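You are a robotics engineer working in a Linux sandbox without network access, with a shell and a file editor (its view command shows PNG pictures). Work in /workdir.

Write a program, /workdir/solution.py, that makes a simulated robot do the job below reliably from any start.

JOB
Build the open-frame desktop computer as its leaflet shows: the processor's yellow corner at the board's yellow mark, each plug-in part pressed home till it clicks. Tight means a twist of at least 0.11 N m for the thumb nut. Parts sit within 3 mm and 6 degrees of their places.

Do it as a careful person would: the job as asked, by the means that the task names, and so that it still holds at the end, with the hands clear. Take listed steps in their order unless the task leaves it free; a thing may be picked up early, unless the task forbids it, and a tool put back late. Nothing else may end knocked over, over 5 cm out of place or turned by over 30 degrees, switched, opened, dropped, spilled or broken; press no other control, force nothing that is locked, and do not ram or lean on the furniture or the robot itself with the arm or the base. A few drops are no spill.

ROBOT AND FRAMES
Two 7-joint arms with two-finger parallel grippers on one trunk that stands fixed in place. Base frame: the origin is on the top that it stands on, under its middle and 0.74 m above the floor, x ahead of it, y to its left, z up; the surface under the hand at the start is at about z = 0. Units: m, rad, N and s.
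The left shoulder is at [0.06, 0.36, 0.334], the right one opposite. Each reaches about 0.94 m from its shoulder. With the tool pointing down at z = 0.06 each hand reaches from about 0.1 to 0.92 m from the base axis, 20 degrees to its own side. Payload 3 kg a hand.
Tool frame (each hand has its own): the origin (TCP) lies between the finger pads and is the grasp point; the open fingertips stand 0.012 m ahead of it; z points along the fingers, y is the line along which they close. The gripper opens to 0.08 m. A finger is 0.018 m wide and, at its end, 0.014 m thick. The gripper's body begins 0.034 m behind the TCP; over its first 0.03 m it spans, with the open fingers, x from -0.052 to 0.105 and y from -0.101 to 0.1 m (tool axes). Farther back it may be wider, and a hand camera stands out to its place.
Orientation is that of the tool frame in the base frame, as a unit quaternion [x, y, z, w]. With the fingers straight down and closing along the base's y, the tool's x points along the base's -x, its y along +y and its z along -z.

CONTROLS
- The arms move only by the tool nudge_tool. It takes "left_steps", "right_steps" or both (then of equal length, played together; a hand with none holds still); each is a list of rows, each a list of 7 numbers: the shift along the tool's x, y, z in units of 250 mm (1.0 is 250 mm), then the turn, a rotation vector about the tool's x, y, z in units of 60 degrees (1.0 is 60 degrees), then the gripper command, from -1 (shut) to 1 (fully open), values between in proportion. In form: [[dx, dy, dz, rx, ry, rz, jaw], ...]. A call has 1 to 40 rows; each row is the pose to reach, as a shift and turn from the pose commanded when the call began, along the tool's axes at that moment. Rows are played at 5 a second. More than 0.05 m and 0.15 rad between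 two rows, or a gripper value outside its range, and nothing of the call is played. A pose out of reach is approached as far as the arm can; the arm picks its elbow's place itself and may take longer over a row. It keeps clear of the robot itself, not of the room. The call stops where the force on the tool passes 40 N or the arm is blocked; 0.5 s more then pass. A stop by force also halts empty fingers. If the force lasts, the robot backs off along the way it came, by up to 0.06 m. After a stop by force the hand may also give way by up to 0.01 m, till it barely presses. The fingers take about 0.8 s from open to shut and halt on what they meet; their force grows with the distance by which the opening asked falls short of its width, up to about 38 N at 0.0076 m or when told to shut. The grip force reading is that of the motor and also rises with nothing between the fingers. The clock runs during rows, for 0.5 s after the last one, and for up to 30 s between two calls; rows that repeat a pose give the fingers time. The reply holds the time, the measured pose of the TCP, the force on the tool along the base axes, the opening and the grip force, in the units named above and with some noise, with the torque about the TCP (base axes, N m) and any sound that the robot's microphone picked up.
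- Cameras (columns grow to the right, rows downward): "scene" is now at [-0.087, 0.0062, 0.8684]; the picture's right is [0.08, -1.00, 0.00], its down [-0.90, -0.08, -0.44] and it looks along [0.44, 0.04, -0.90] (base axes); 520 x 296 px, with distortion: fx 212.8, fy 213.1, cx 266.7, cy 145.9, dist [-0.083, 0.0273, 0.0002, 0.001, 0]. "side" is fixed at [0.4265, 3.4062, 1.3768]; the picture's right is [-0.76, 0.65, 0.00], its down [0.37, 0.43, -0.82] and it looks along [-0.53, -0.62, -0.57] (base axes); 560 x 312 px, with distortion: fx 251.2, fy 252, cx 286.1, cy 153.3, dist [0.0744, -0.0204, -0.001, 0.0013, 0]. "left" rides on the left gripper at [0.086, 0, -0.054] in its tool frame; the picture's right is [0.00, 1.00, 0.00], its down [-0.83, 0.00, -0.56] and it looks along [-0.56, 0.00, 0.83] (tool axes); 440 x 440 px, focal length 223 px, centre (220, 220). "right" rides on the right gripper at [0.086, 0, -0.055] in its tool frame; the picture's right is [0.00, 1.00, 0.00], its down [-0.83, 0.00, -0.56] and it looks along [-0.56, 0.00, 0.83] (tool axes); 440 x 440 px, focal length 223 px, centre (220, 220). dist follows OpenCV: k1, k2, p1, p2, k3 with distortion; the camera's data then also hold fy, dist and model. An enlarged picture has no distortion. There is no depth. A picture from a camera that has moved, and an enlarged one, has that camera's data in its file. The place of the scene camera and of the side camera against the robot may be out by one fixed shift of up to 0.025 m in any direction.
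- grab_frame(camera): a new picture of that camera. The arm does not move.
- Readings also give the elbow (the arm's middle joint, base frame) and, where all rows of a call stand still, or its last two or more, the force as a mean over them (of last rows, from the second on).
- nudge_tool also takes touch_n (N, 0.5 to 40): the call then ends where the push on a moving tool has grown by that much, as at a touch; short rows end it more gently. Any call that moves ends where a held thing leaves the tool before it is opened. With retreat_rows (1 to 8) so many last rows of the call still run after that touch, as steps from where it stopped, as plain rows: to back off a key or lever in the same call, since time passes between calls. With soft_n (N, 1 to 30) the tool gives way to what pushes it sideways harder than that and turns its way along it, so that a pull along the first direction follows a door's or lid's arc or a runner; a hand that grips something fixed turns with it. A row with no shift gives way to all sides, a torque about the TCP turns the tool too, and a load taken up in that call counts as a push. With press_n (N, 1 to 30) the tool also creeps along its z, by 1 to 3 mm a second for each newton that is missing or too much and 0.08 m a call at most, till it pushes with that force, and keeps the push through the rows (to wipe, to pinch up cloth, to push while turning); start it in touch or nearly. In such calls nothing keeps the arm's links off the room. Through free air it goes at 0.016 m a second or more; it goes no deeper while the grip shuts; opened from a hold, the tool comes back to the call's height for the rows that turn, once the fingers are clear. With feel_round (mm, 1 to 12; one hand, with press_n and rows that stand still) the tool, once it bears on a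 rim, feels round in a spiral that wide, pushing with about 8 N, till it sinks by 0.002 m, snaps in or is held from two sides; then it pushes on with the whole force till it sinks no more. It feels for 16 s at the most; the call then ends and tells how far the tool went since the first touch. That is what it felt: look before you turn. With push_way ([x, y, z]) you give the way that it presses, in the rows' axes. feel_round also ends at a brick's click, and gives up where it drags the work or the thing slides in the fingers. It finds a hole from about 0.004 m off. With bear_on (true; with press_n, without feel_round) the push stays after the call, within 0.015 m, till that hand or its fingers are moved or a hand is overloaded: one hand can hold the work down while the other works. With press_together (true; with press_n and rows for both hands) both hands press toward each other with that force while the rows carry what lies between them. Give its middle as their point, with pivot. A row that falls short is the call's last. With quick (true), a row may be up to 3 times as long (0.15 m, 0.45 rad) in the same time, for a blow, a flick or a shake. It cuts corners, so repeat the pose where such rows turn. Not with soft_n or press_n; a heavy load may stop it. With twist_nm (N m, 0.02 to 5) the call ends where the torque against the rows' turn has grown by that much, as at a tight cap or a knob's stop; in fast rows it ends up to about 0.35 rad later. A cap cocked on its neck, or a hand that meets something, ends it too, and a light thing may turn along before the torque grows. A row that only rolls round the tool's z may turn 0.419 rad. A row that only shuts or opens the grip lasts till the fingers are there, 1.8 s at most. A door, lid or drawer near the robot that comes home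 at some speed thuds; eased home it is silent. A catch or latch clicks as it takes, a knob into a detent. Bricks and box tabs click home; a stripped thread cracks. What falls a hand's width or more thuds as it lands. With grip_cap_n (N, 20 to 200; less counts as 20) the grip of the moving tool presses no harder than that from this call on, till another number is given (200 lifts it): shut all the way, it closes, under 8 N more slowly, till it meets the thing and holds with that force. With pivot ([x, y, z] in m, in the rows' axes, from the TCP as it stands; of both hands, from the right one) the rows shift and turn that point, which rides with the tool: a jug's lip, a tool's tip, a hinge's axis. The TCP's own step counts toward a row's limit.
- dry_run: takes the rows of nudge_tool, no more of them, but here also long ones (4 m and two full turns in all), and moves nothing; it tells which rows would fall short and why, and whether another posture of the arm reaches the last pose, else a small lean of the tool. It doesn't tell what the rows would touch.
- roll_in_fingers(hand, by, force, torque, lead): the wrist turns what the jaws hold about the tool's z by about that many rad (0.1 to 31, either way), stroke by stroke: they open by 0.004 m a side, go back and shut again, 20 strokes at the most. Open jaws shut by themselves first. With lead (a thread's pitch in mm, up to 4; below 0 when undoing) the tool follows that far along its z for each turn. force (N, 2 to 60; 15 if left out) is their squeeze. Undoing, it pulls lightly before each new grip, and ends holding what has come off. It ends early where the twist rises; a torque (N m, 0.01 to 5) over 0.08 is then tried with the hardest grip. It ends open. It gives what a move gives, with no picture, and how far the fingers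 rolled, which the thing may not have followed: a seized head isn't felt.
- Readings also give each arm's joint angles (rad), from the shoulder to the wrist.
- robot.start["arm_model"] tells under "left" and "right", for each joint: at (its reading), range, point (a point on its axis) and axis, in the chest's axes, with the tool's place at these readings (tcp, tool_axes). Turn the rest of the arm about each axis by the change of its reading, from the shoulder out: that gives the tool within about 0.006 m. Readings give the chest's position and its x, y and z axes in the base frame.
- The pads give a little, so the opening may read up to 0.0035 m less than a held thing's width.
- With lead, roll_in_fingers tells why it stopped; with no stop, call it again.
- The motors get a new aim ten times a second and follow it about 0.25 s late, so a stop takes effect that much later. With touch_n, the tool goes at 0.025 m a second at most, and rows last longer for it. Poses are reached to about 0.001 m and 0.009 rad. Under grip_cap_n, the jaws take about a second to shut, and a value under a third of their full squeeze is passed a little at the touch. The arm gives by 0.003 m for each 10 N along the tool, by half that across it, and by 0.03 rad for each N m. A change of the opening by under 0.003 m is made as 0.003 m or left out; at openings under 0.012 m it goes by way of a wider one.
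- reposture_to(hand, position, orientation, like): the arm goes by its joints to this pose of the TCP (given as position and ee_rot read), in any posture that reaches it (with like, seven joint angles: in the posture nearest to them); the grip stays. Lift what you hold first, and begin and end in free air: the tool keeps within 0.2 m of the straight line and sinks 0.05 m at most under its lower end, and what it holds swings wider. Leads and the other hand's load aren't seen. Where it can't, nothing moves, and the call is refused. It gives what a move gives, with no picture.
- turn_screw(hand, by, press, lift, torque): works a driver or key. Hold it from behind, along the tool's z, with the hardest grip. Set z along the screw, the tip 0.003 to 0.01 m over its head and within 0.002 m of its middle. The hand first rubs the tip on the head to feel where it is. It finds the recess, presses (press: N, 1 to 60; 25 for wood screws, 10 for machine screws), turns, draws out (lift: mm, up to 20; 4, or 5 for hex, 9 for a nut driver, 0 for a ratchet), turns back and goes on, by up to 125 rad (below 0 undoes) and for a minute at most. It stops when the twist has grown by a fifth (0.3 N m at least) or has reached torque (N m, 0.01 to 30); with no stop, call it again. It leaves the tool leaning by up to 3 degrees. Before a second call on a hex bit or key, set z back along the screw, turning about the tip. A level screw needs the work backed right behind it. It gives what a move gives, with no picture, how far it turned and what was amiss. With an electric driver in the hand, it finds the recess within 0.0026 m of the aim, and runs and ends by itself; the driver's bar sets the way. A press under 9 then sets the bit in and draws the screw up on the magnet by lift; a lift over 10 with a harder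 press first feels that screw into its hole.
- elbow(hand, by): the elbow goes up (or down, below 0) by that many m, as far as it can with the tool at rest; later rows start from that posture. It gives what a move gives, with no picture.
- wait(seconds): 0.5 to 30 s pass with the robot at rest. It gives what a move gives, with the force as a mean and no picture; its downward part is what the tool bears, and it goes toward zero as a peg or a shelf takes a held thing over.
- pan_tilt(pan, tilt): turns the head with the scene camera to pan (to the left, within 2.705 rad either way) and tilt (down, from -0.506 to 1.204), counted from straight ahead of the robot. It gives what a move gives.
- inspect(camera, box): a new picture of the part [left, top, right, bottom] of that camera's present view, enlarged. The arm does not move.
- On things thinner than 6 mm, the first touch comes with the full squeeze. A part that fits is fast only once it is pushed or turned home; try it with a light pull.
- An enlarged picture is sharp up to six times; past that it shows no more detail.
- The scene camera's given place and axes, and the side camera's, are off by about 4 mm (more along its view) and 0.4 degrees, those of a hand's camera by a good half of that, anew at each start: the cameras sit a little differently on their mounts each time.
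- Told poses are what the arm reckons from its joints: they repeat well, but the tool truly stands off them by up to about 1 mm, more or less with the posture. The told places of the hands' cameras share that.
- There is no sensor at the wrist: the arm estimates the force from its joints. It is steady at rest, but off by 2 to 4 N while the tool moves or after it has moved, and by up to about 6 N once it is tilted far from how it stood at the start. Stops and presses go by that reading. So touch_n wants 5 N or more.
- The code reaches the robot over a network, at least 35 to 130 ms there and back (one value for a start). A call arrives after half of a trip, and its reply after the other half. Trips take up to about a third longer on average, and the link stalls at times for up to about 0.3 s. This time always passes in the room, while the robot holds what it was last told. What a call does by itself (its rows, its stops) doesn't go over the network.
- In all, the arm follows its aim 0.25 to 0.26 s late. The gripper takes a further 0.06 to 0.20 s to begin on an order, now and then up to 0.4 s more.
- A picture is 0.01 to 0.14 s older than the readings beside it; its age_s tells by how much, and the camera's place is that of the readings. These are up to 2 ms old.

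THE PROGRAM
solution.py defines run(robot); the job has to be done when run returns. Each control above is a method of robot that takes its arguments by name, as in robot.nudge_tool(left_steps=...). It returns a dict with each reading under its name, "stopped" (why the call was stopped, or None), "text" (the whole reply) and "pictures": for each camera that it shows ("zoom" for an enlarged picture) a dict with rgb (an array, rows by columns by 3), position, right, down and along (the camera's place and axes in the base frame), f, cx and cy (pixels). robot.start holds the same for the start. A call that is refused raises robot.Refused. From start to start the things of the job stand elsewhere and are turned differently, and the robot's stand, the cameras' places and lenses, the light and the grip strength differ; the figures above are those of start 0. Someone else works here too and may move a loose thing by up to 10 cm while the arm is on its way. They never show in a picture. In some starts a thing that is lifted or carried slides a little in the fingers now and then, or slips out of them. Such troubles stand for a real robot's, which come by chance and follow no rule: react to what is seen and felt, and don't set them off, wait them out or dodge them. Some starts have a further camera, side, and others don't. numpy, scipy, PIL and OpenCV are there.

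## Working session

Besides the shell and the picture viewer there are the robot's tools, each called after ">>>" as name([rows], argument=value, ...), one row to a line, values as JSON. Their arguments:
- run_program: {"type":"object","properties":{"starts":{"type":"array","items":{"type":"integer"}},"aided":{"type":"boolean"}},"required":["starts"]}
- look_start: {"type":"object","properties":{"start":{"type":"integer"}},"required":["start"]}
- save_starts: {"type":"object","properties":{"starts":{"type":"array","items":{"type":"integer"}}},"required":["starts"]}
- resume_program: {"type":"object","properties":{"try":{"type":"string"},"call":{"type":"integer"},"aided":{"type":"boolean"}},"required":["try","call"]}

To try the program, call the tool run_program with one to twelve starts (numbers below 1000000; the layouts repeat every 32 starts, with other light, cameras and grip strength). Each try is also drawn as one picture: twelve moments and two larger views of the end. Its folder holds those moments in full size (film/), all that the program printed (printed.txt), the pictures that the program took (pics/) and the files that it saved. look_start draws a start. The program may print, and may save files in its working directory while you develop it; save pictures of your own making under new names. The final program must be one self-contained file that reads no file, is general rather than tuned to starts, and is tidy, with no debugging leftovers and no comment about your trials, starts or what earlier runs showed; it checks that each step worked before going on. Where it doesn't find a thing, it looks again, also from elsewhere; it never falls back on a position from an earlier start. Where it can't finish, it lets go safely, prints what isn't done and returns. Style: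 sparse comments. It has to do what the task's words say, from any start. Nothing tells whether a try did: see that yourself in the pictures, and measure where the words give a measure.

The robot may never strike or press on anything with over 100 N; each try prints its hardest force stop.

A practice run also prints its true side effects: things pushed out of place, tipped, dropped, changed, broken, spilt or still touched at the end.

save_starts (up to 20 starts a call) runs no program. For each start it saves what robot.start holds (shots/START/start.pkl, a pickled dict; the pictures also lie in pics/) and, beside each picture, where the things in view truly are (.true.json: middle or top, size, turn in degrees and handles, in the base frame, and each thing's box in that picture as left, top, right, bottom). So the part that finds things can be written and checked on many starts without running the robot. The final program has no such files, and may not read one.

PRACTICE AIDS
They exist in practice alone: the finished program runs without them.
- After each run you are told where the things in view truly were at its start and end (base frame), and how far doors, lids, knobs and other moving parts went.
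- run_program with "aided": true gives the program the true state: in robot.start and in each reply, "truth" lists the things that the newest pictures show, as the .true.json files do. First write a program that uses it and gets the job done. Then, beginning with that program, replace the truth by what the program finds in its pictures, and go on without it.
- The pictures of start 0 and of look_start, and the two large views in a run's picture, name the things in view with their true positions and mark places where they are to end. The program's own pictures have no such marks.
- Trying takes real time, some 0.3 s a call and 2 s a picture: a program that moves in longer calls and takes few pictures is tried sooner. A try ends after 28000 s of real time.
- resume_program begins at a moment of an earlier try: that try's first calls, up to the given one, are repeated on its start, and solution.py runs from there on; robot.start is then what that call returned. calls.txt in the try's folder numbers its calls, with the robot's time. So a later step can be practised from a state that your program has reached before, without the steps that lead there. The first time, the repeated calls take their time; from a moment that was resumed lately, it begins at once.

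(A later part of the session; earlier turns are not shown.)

View /workdir/v/a.png

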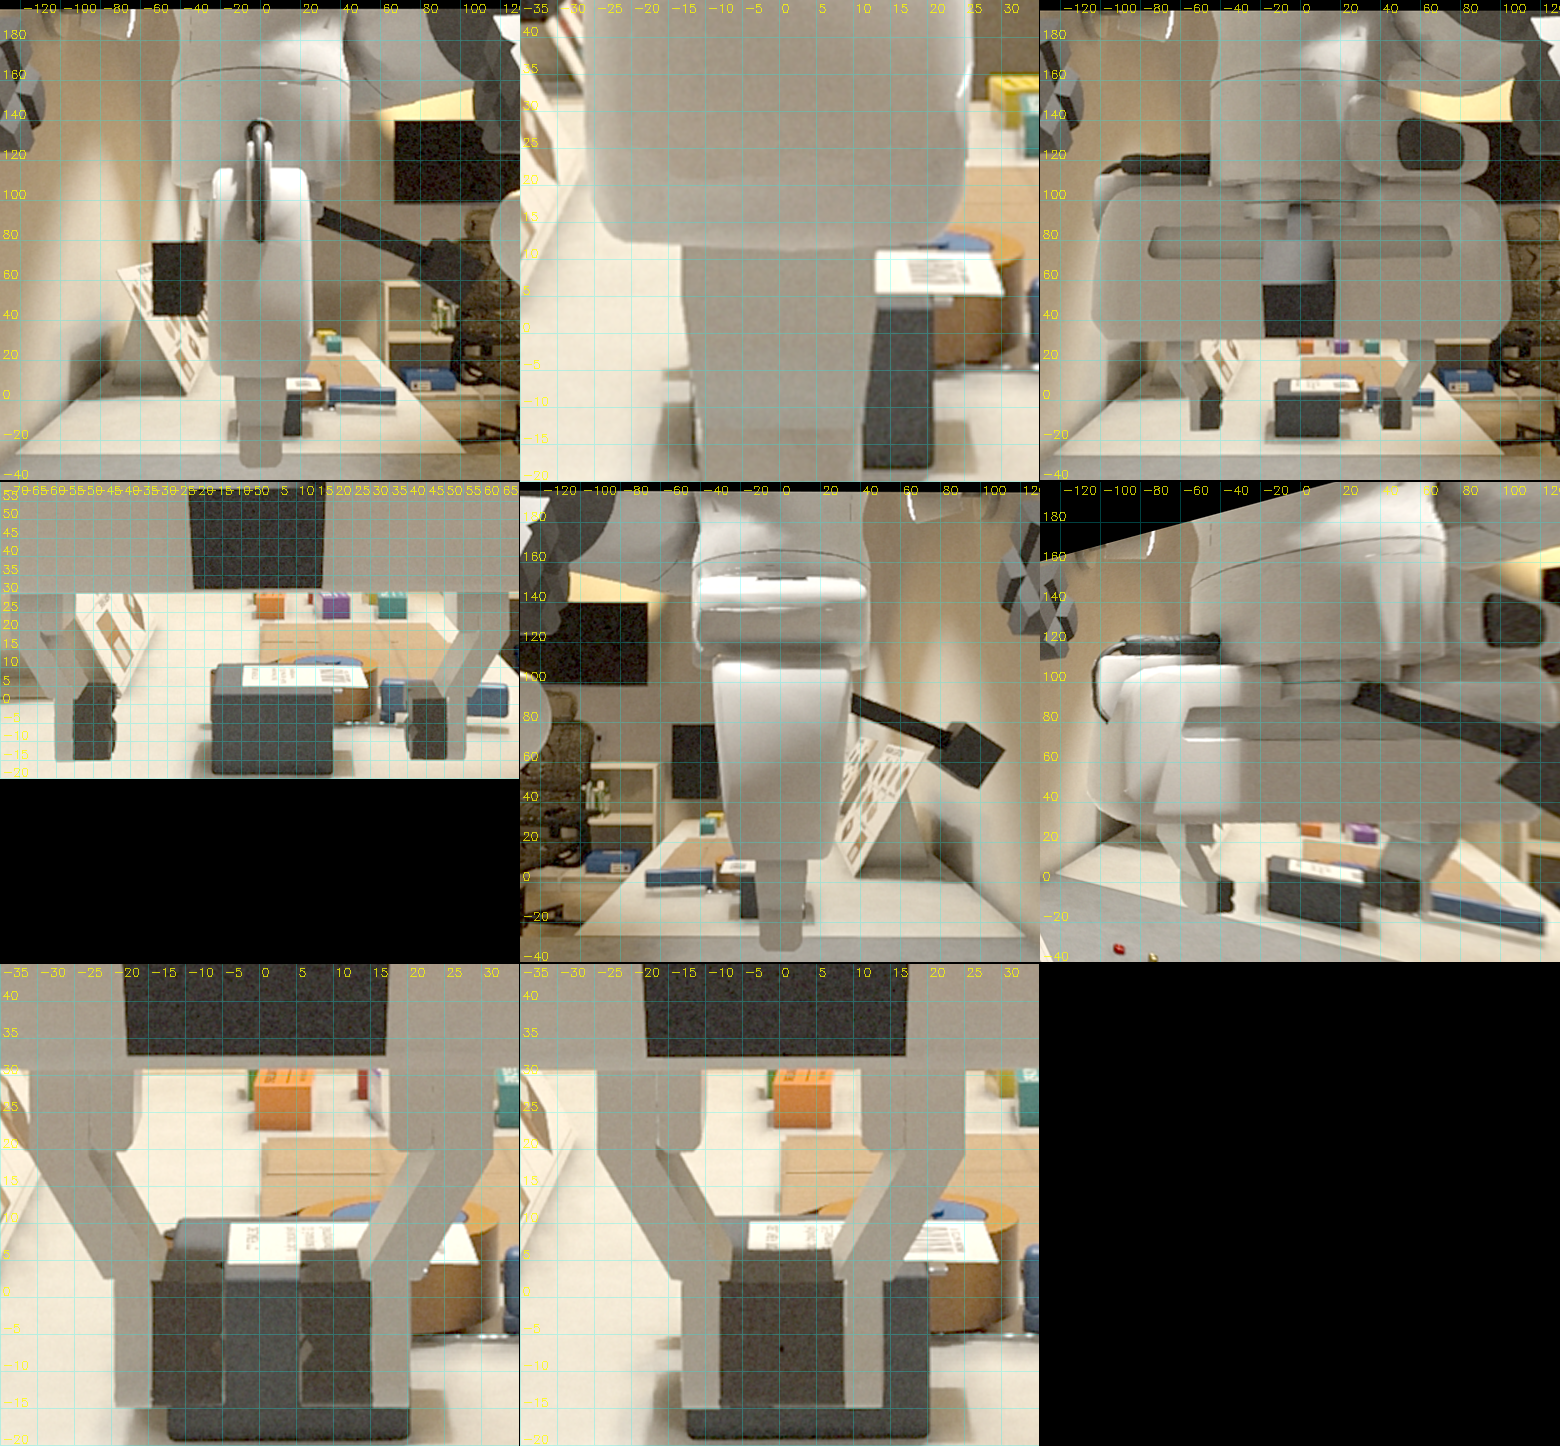

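View /workdir/v/b.png

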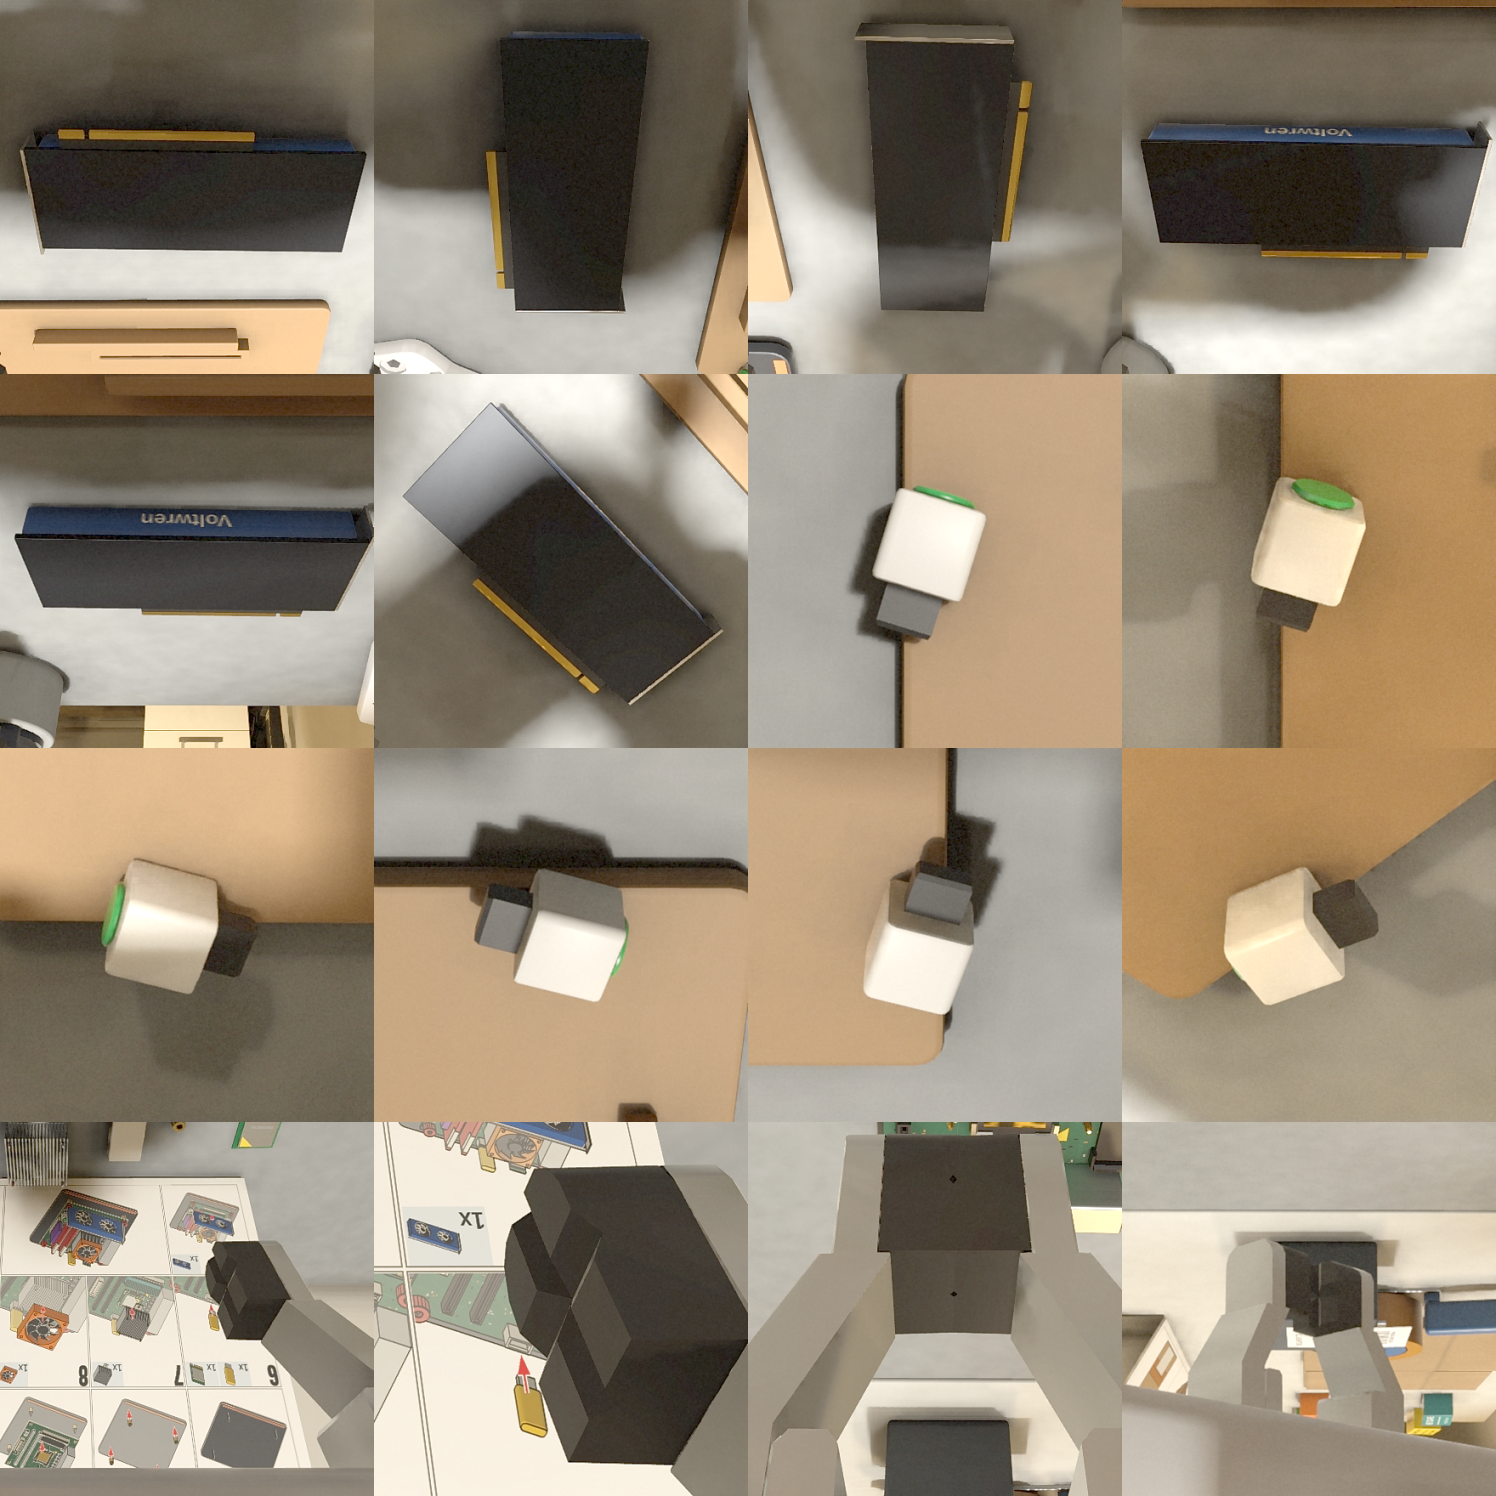

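```bash
cd /workdir && ls && ls dev runs shots && wc -l dev/*.py
```

```text
dev
mont.py
pics
runs
shots
solution.py
start0
t1.py
t2.py
t3.py
t4.py
t5.py
t6.py
t7.py
tr.py
v
dev:
arm1.py
dbg.py
e1.py
kin0.py
lib0.py
off.py
p0_base.py
p1_fit.py
p3_arm.py

runs:
002_start0
003_start0
004_start0
005_start0
006_start0
007_start0

shots:
0
1
10
11
12
13
14
15
2
3
4
5
6
7
8
9
   53 dev/arm1.py
   10 dev/dbg.py
   23 dev/e1.py
   35 dev/kin0.py
   36 dev/lib0.py
   98 dev/off.py
   72 dev/p0_base.py
  285 dev/p1_fit.py
  180 dev/p3_arm.py
  792 total
```

```bash
cd /workdir && cat dev/p0_base.py dev/p1_fit.py
```

```text
"""Builds the open-frame desktop computer. Lengths are in mm, angles in degrees unless named otherwise."""
import itertools

import cv2
import numpy as np
from scipy.optimize import least_squares
from scipy.spatial import ConvexHull
from scipy.spatial.transform import Rotation

norm = np.linalg.norm


class Trouble(Exception):
    pass


# ---------------------------------------------------------------- poses

def pose(x=0.0, y=0.0, z=0.0, rx=0.0, ry=0.0, rz=0.0):
    T = np.eye(4)
    T[:3, :3] = Rotation.from_euler('xyz', [rx, ry, rz], degrees=True).as_matrix()
    T[:3, 3] = x, y, z
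    return T


def twist(v):
    T = np.eye(4)
    T[:3, :3] = Rotation.from_rotvec(v[3:], degrees=True).as_matrix()
    T[:3, 3] = v[:3]
    return T


def untwist(T):
    return np.r_[T[:3, 3], Rotation.from_matrix(T[:3, :3]).as_rotvec(degrees=True)]


def inv(T):
    S = np.eye(4)
    S[:3, :3] = T[:3, :3].T
    S[:3, 3] = -T[:3, :3].T @ T[:3, 3]
    return S


def apply(T, P):
    return np.asarray(P, float) @ T[:3, :3].T + T[:3, 3]


def shifted(T, x=0.0, y=0.0, z=0.0):
    return pose(x, y, z) @ T


def yaw_of(T):
    return np.degrees(np.arctan2(T[1, 0], T[0, 0]))


def tilt_of(T):
    return np.degrees(np.arccos(np.clip(T[2, 2], -1, 1)))


def wrap(angle, period=360.0):
    return (angle + period / 2) % period - period / 2


def unit(v):
    return v / np.maximum(norm(v, axis=-1, keepdims=True), 1e-9)


def gap(A, B):
    d = untwist(inv(A) @ B)
    return norm(d[:3]), norm(d[3:])


# ---------------------------------------------------------------- shapes and their fit to pictures

def features(rgb):
    c = np.log(np.asarray(rgb, np.float32) + 12)
    r, g, b = c[..., 0], c[..., 1], c[..., 2]
    return np.stack([0.3 * r + 0.5 * g + 0.2 * b, r - g, 0.5 * (r + g) - b], -1)


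PAINT = dict(
    any=None, table=(110, 108, 102), frame=(38, 38, 42), stripe=(220, 105, 50), pcb=(30, 85, 50),
    gold=(170, 125, 35), cream=(215, 205, 175), black=(28, 28, 30), steel=(150, 150, 148),
    red=(175, 25, 25), teal=(10, 135, 125), orange=(210, 100, 30), purple=(85, 25, 125),
    yellow=(220, 170, 20), rack=(150, 105, 62), white=(215, 212, 205), blue=(25, 60, 140),
    green=(25, 150, 60), hole=(20, 20, 20), mouth=None, finger=None)
PAINTS = list(PAINT)
TONES = np.array([features(c or (0, 0, 0)) for c in PAINT.values()])
KNOWN = np.array([c is not None for c in PAINT.values()])
PALE = np.array([p in ('cream', 'white') for p in PAINTS])


class Solid:
    """A convex body. Edges blunter than `crease` degrees count only where they are its outline."""

    def __init__(self, points, paint, crease=40.0, weight=1.0):
        self.points = np.asarray(points, float)
        self.paint, self.crease, self.weight = paint, crease, weight
        hull = ConvexHull(self.points)
        planes = hull.equations
        self.planes = planes[np.unique(planes.round(5), axis=0, return_index=True)[1]]
        self.edges = []
        for i, (corners, others) in enumerate(zip(hull.simplices, hull.neighbors)):
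            for k, j in enumerate(others):
                if j > i and planes[i, :3] @ planes[j, :3] < 0.99999:
                    self.edges.append((*self.points[np.delete(corners, k)], planes[i, :3], planes[j, :3]))

    def moved(self, T):
        return Solid(apply(T, self.points), self.paint, self.crease, self.weight)


def box(x0, x1, y0, y1, z0, z1, paint, bevel=0.0, **more):
    corners = np.array(list(itertools.product((x0, x1), (y0, y1), (z0, z1))), float)
    if not bevel:
        return Solid(corners, paint, **more)
    inward = np.sign(corners.mean(0) - corners) * bevel
    return Solid(np.vstack([corners + inward * m for m in 1 - np.eye(3)]), paint, crease=80.0, **more)


def prism(outline, z0, z1, paint, **more):
    return Solid([(x, y, z) for x, y in outline for z in (z0, z1)], paint, **more)


def circle(x, y, r, n=24):
    a = np.arange(n) * 2 * np.pi / n
    return np.c_[x + r * np.cos(a), y + r * np.sin(a)]


def lathe(x, y, profile, paint, n=24, **more):
    return Solid([(*p, z) for r, z in profile for p in circle(x, y, r, n)], paint, **more)


def disc(x, y, r, z, paint, n=24, **more):
    return prism(circle(x, y, r, n), z - 0.02, z, paint, **more)


def rounded(x0, x1, y0, y1, r):
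    return np.vstack([circle(x, y, r, 16) for x in (x0 + r, x1 - r) for y in (y0 + r, y1 - r)])


class Shape:
    def __init__(self, solids, step=2.0):
        self.solids = list(solids)
        self.planes = np.vstack([s.planes for s in self.solids])
        self.first = np.cumsum([0] + [len(s.planes) for s in self.solids])
        self.paint = np.array([PAINTS.index(s.paint) for s in self.solids])
        self.middles = np.array([s.points.mean(0) for s in self.solids])
        self.radii = np.array([norm(s.points - m, axis=1).max() for s, m in zip(self.solids, self.middles)])
        self.points = np.vstack([s.points for s in self.solids])
        self.middle = (self.points.min(0) + self.points.max(0)) / 2
        rows = []
        for i, s in enumerate(self.solids):
            for a, b, n1, n2 in s.edges:
                length = norm(b - a)
                if length > 0.25 and s.weight:
                    n = max(1, round(length / step))
                    sharp = n1 @ n2 < np.cos(np.radians(s.crease))
                    share = s.weight * min(1.0, 1.5 * length / n / step)
                    rows += [np.r_[a + (b - a) * (k + 0.5) / n, (b - a) / length, n1, n2, sharp, share, i]
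                             for k in range(n)]
        self.samples = np.array(rows).reshape(-1, 15)

    def cast(self, eye, rays):
        """Distance, paint and face normal of the first hit of each unit ray."""
        far = np.full(len(rays), np.inf)
        paint, normal = np.zeros(len(rays), int), np.zeros((len(rays), 3))
        to = self.middles - eye
        near = (to * to).sum(1) - (rays @ to.T) ** 2 < self.radii ** 2
        for i in np.flatnonzero(near.any(0)):
            ids = np.flatnonzero(near[:, i])
            planes = self.planes[self.first[i]:self.first[i + 1]]
            slope = rays[ids] @ planes[:, :3].T
            t = -(planes[:, :3] @ eye + planes[:, 3]) / np.where(np.abs(slope) < 1e-9, 1e-9, slope)
            entry = np.where(slope < -1e-9, t, -np.inf)
            face, enter = entry.argmax(1), entry.max(1)
            hit = (enter < np.where(slope >= -1e-9, t, np.inf).min(1)) & (enter > 0) & (enter < far[ids])
            far[ids[hit]], paint[ids[hit]], normal[ids[hit]] = enter[hit], self.paint[i], planes[face[hit], :3]
        return far, paint, normal


class View:
    """A picture with its camera's pose T, and the (shape, pose) pairs known to stand in it."""

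    def __init__(self, picture, T, others=(), tool=None):
        self.rgb = np.ascontiguousarray(picture['rgb'], np.uint8)
        self.f, self.c = picture['f'], np.array([picture['cx'], picture['cy']]) - 0.5
        self.T, self.others, self.tool = T, list(others), tool
        self.size = np.array(self.rgb.shape[1::-1])
        self.blurred = {}

    def tones(self, blur):
        if blur not in self.blurred:
            self.blurred[blur] = features(cv2.GaussianBlur(self.rgb.astype(np.float32), (0, 0), blur))
        return self.blurred[blur]

    def project(self, P):
        Q = apply(inv(self.T), P)
        return Q[..., :2] / np.maximum(Q[..., 2:], 1.0) * self.f + self.c

    def rays(self, uv):
        xy = (np.asarray(uv, float) - self.c) / self.f
        return unit(np.concatenate([xy, np.ones_like(xy[..., :1])], -1) @ self.T[:3, :3].T)

    def on_level(self, uv, z):
        rays = self.rays(uv)
        return self.T[:3, 3] + rays * ((z - self.T[2, 3]) / np.minimum(rays[..., 2:], -1e-3))

    def inside(self, uv, margin=2.0):
        return ((uv >= margin) & (uv <= self.size - 1 - margin)).all(-1)

    def sample(self, uv, blur=0.8):
        flat = uv.reshape(-1, 2).astype(np.float32)
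        grid = np.vstack([flat, np.zeros((256 - len(flat) % 256, 2), np.float32)]).reshape(-1, 256, 2)
        out = cv2.remap(self.tones(blur), grid, None, cv2.INTER_LINEAR, borderMode=cv2.BORDER_REPLICATE)
        return out.reshape(-1, 3)[:len(flat)].reshape(*uv.shape[:-1], 3)

    def cast(self, uv, things):
        rays = self.rays(uv)
        far, paint = np.full(len(rays), np.inf), np.zeros(len(rays), int)
        normal, which = np.zeros((len(rays), 3)), np.full(len(rays), -1)
        for i, (shape, T) in enumerate(things):
            d, p, n = shape.cast(apply(inv(T), self.T[:3, 3]), rays @ T[:3, :3])
            hit = d < far
            far[hit], paint[hit], normal[hit], which[hit] = d[hit], p[hit], n[hit] @ T[:3, :3].T, i
        return far, paint, normal, which


class Outline:
    """The edges that a shape at pose T shows in a view, with the change of tone expected across each."""

    def __init__(self, shape, T, view, ground='any', most=900):
        s = shape.samples
        sight = apply(inv(T), view.T[:3, 3]) - s[:, :3]
        a, b = (s[:, 6:9] * sight).sum(1) > 0, (s[:, 9:12] * sight).sum(1) > 0
        keep = ((a != b) | (a & b & (s[:, 12] > 0))) & view.inside(view.project(apply(T, s[:, :3])), 4)
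        s = s[keep]
        if len(s) > most:
            s = s[np.random.default_rng(0).choice(len(s), most, replace=False)]
        P = apply(T, s[:, :3])
        uv = view.project(P)
        along = view.project(apply(T, s[:, :3] + s[:, 3:6])) - uv
        across = unit(along) @ np.array([[0.0, 1.0], [-1.0, 0.0]])
        far = norm(P - view.T[:3, 3], axis=1)
        aside = np.maximum(0.8, 0.15 * view.f / far)[:, None] * across
        things = [(shape, T)] + view.others
        (d1, p1, n1, w1), (d2, p2, n2, w2) = (view.cast(uv + k * aside, things) for k in (-1, 1))
        slack = 1.0 + 4 * far / view.f
        own = ((w1 == 0) & (d1 < far + 3 * slack)) | ((w2 == 0) & (d2 < far + 3 * slack))
        seen = own & (view.cast(uv, things)[0] > far - 0.6) & (np.minimum(d1, d2) > far - 3 * slack)
        p1, p2 = (np.where(w < 0, PAINTS.index(ground), p) for p, w in ((p1, w1), (p2, w2)))
        flush = (p1 == p2) & ((n1 * n2).sum(1) > 0.9)
        keep = seen & ~flush & (norm(along, axis=1) > 0.3 * view.f / far)
        change = (TONES[p2] - TONES[p1]) * (KNOWN[p1] & KNOWN[p2])[:, None]
        change[:, 0] *= (PALE[p1] | PALE[p2]) & (np.abs(change[:, 0]) > 0.7)
        self.view, self.points, self.uv, self.across = view, s[keep, :3], uv[keep], across[keep]
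        self.change = (unit(change) * (norm(change, axis=1) > 0.3)[:, None])[keep]
        self.weight = (s[:, 13] * np.where(p1 == p2, 0.35, 1.0))[keep]
        self.scale = (view.f / far)[keep]
        self.samples = s[keep]

    def strength(self, step):
        """How well changes of tone `step` (samples, places, 3) pass for these edges."""
        size = norm(step, axis=-1)
        agree = (step * self.change[:, None]).sum(-1) / (size + 1e-6)
        signed = self.change.any(1)[:, None]
        return size * np.where(signed, np.clip(0.45 + agree, 0, 1), 1.0)

    def profile(self, reach, stride):
        k = np.arange(-reach - 1, reach + 2) * stride
        tones = self.view.sample(self.uv[:, None] + k[:, None] * self.across[:, None], round(0.7 * stride, 1))
        return self.strength(tones[:, 2:] - tones[:, :-2])

    def slopes(self, T, axes):
        """Pixels that each edge moves across itself per mm or degree of a twist in the frame `axes`."""
        P = apply(inv(axes) @ T, self.points)
        return np.stack([((self.view.project(apply(axes @ twist(0.05 * e), P)) - self.uv) * self.across).sum(1)
                         for e in np.eye(6)], 1) / 0.05


def soft(strength):
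    return strength ** 2 / (strength ** 2 + 0.12 ** 2)


def peaks(outline, reach, stride):
    r = outline.profile(reach + 1, stride)
    left, mid, right = r[:, :-2], r[:, 1:-1], r[:, 2:]
    k = np.arange(-reach, reach + 1)
    value = np.where((mid >= left) & (mid > right), mid / (mid + 0.25) * np.exp(-(k / reach) ** 2), 0)
    i, j = np.arange(len(r)), value.argmax(1)
    a, b, c = left[i, j], mid[i, j], right[i, j]
    return (k[j] + 0.5 * (c - a) / np.maximum(2 * b - a - c, 1e-6)) * stride, soft(b) * (value[i, j] > 0)


class Fit:
    def __init__(self, T, score, count, outlines=()):
        self.T, self.score, self.count, self.outlines = T, score, count, outlines


def refine(shape, T, views, free, ground='any', frame=None, reach=(1.5, 0.8, 0.5, 0.4)):
    """Least-squares fit of the edges. `free`: how far the pose may be off along the six axes of `frame`."""
    free = np.maximum(np.array(free, float), 1e-4)
    local = pose(*shape.middle) if frame is None else inv(T) @ frame
    total, score, count, outlines = np.zeros(6), 0.0, 0.0, []
    for span in reach:
        outlines = [o for o in (Outline(shape, T, v, ground) for v in views) if len(o.uv) > 3]
        if not outlines:
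            return Fit(T, 0.0, 0.0)
        axes, rows = T @ local, []
        for o in outlines:
            pixels = max(2.0, span * np.median(o.scale))
            stride = max(1.0, round(pixels / 6))
            o.offset, o.found = peaks(o, int(np.ceil(pixels / stride)), stride)
            rows.append(np.c_[o.slopes(T, axes), o.offset, o.found, o.weight, np.full(len(o.uv), pixels)])
        rows = np.vstack(rows)
        J, (offset, found, weight, pixels) = rows[:, :6], rows[:, 6:].T
        step = np.zeros(6)
        for width in (1.0, 0.6, 0.4, 0.3, 0.3):
            w = weight * found / (1 + ((offset - J @ step) / (width * pixels)) ** 2) ** 2 / (0.5 * pixels) ** 2
            step = np.linalg.solve(J.T * w @ J + np.diag(free ** -2.0), J.T * w @ offset - total / free ** 2)
        T, total = axes @ twist(step) @ inv(local), total + step
        good = found * np.exp(-((offset - J @ step) / (0.6 * pixels)) ** 2)
        score, count = (weight * good).sum() / weight.sum(), weight.sum()
    return Fit(T, score, count, outlines)


def scan(shape, T, views, shifts, ground='any', grain=1.0, most=300):
    """Scores the shape at pose T moved by each of `shifts`; `grain` is their spacing."""
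    total, count = np.zeros(len(shifts)), 8.0
    for view in views:
        o = Outline(shape, T, view, ground, most)
        if len(o.uv) < 4:
            continue
        stride = max(1.0, round(0.6 * grain * np.median(o.scale)))
        uv = view.project(apply(T, o.points)[:, None] + shifts)
        a, b = (view.sample(uv + k * stride * o.across[:, None], round(0.7 * stride, 1)) for k in (-1, 1))
        total += o.weight @ (soft(0.6 * o.strength(b - a)) * view.inside(uv))
        count += o.weight.sum()
    return total / count


def grid(spans, grain):
    return np.array(list(itertools.product(*(np.arange(-round(s / grain), round(s / grain) + 1) * grain
                                             for s in spans))))


def search(shape, guesses, views, shifts, free, ground='any', grain=1.0, frame=None, tries=3):
    """Tries each guess at each shift and refines the best few."""
    ranked = []
    for T in guesses:
        scores = scan(shape, T, views, shifts, ground, grain)
        ranked.append((scores.max(), shifted(T, *shifts[scores.argmax()])))
    ranked.sort(key=lambda pair: -pair[0])
    reach = tuple(r for r in (4.0, 2.5) if r < 1.6 * grain) + (1.5, 0.8, 0.5, 0.4)
    fits = [refine(shape, T, views, free, ground, frame, reach) for _, T in ranked[:tries]]
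    return max(fits, key=lambda fit: fit.score * fit.count / (fit.count + 8))
```

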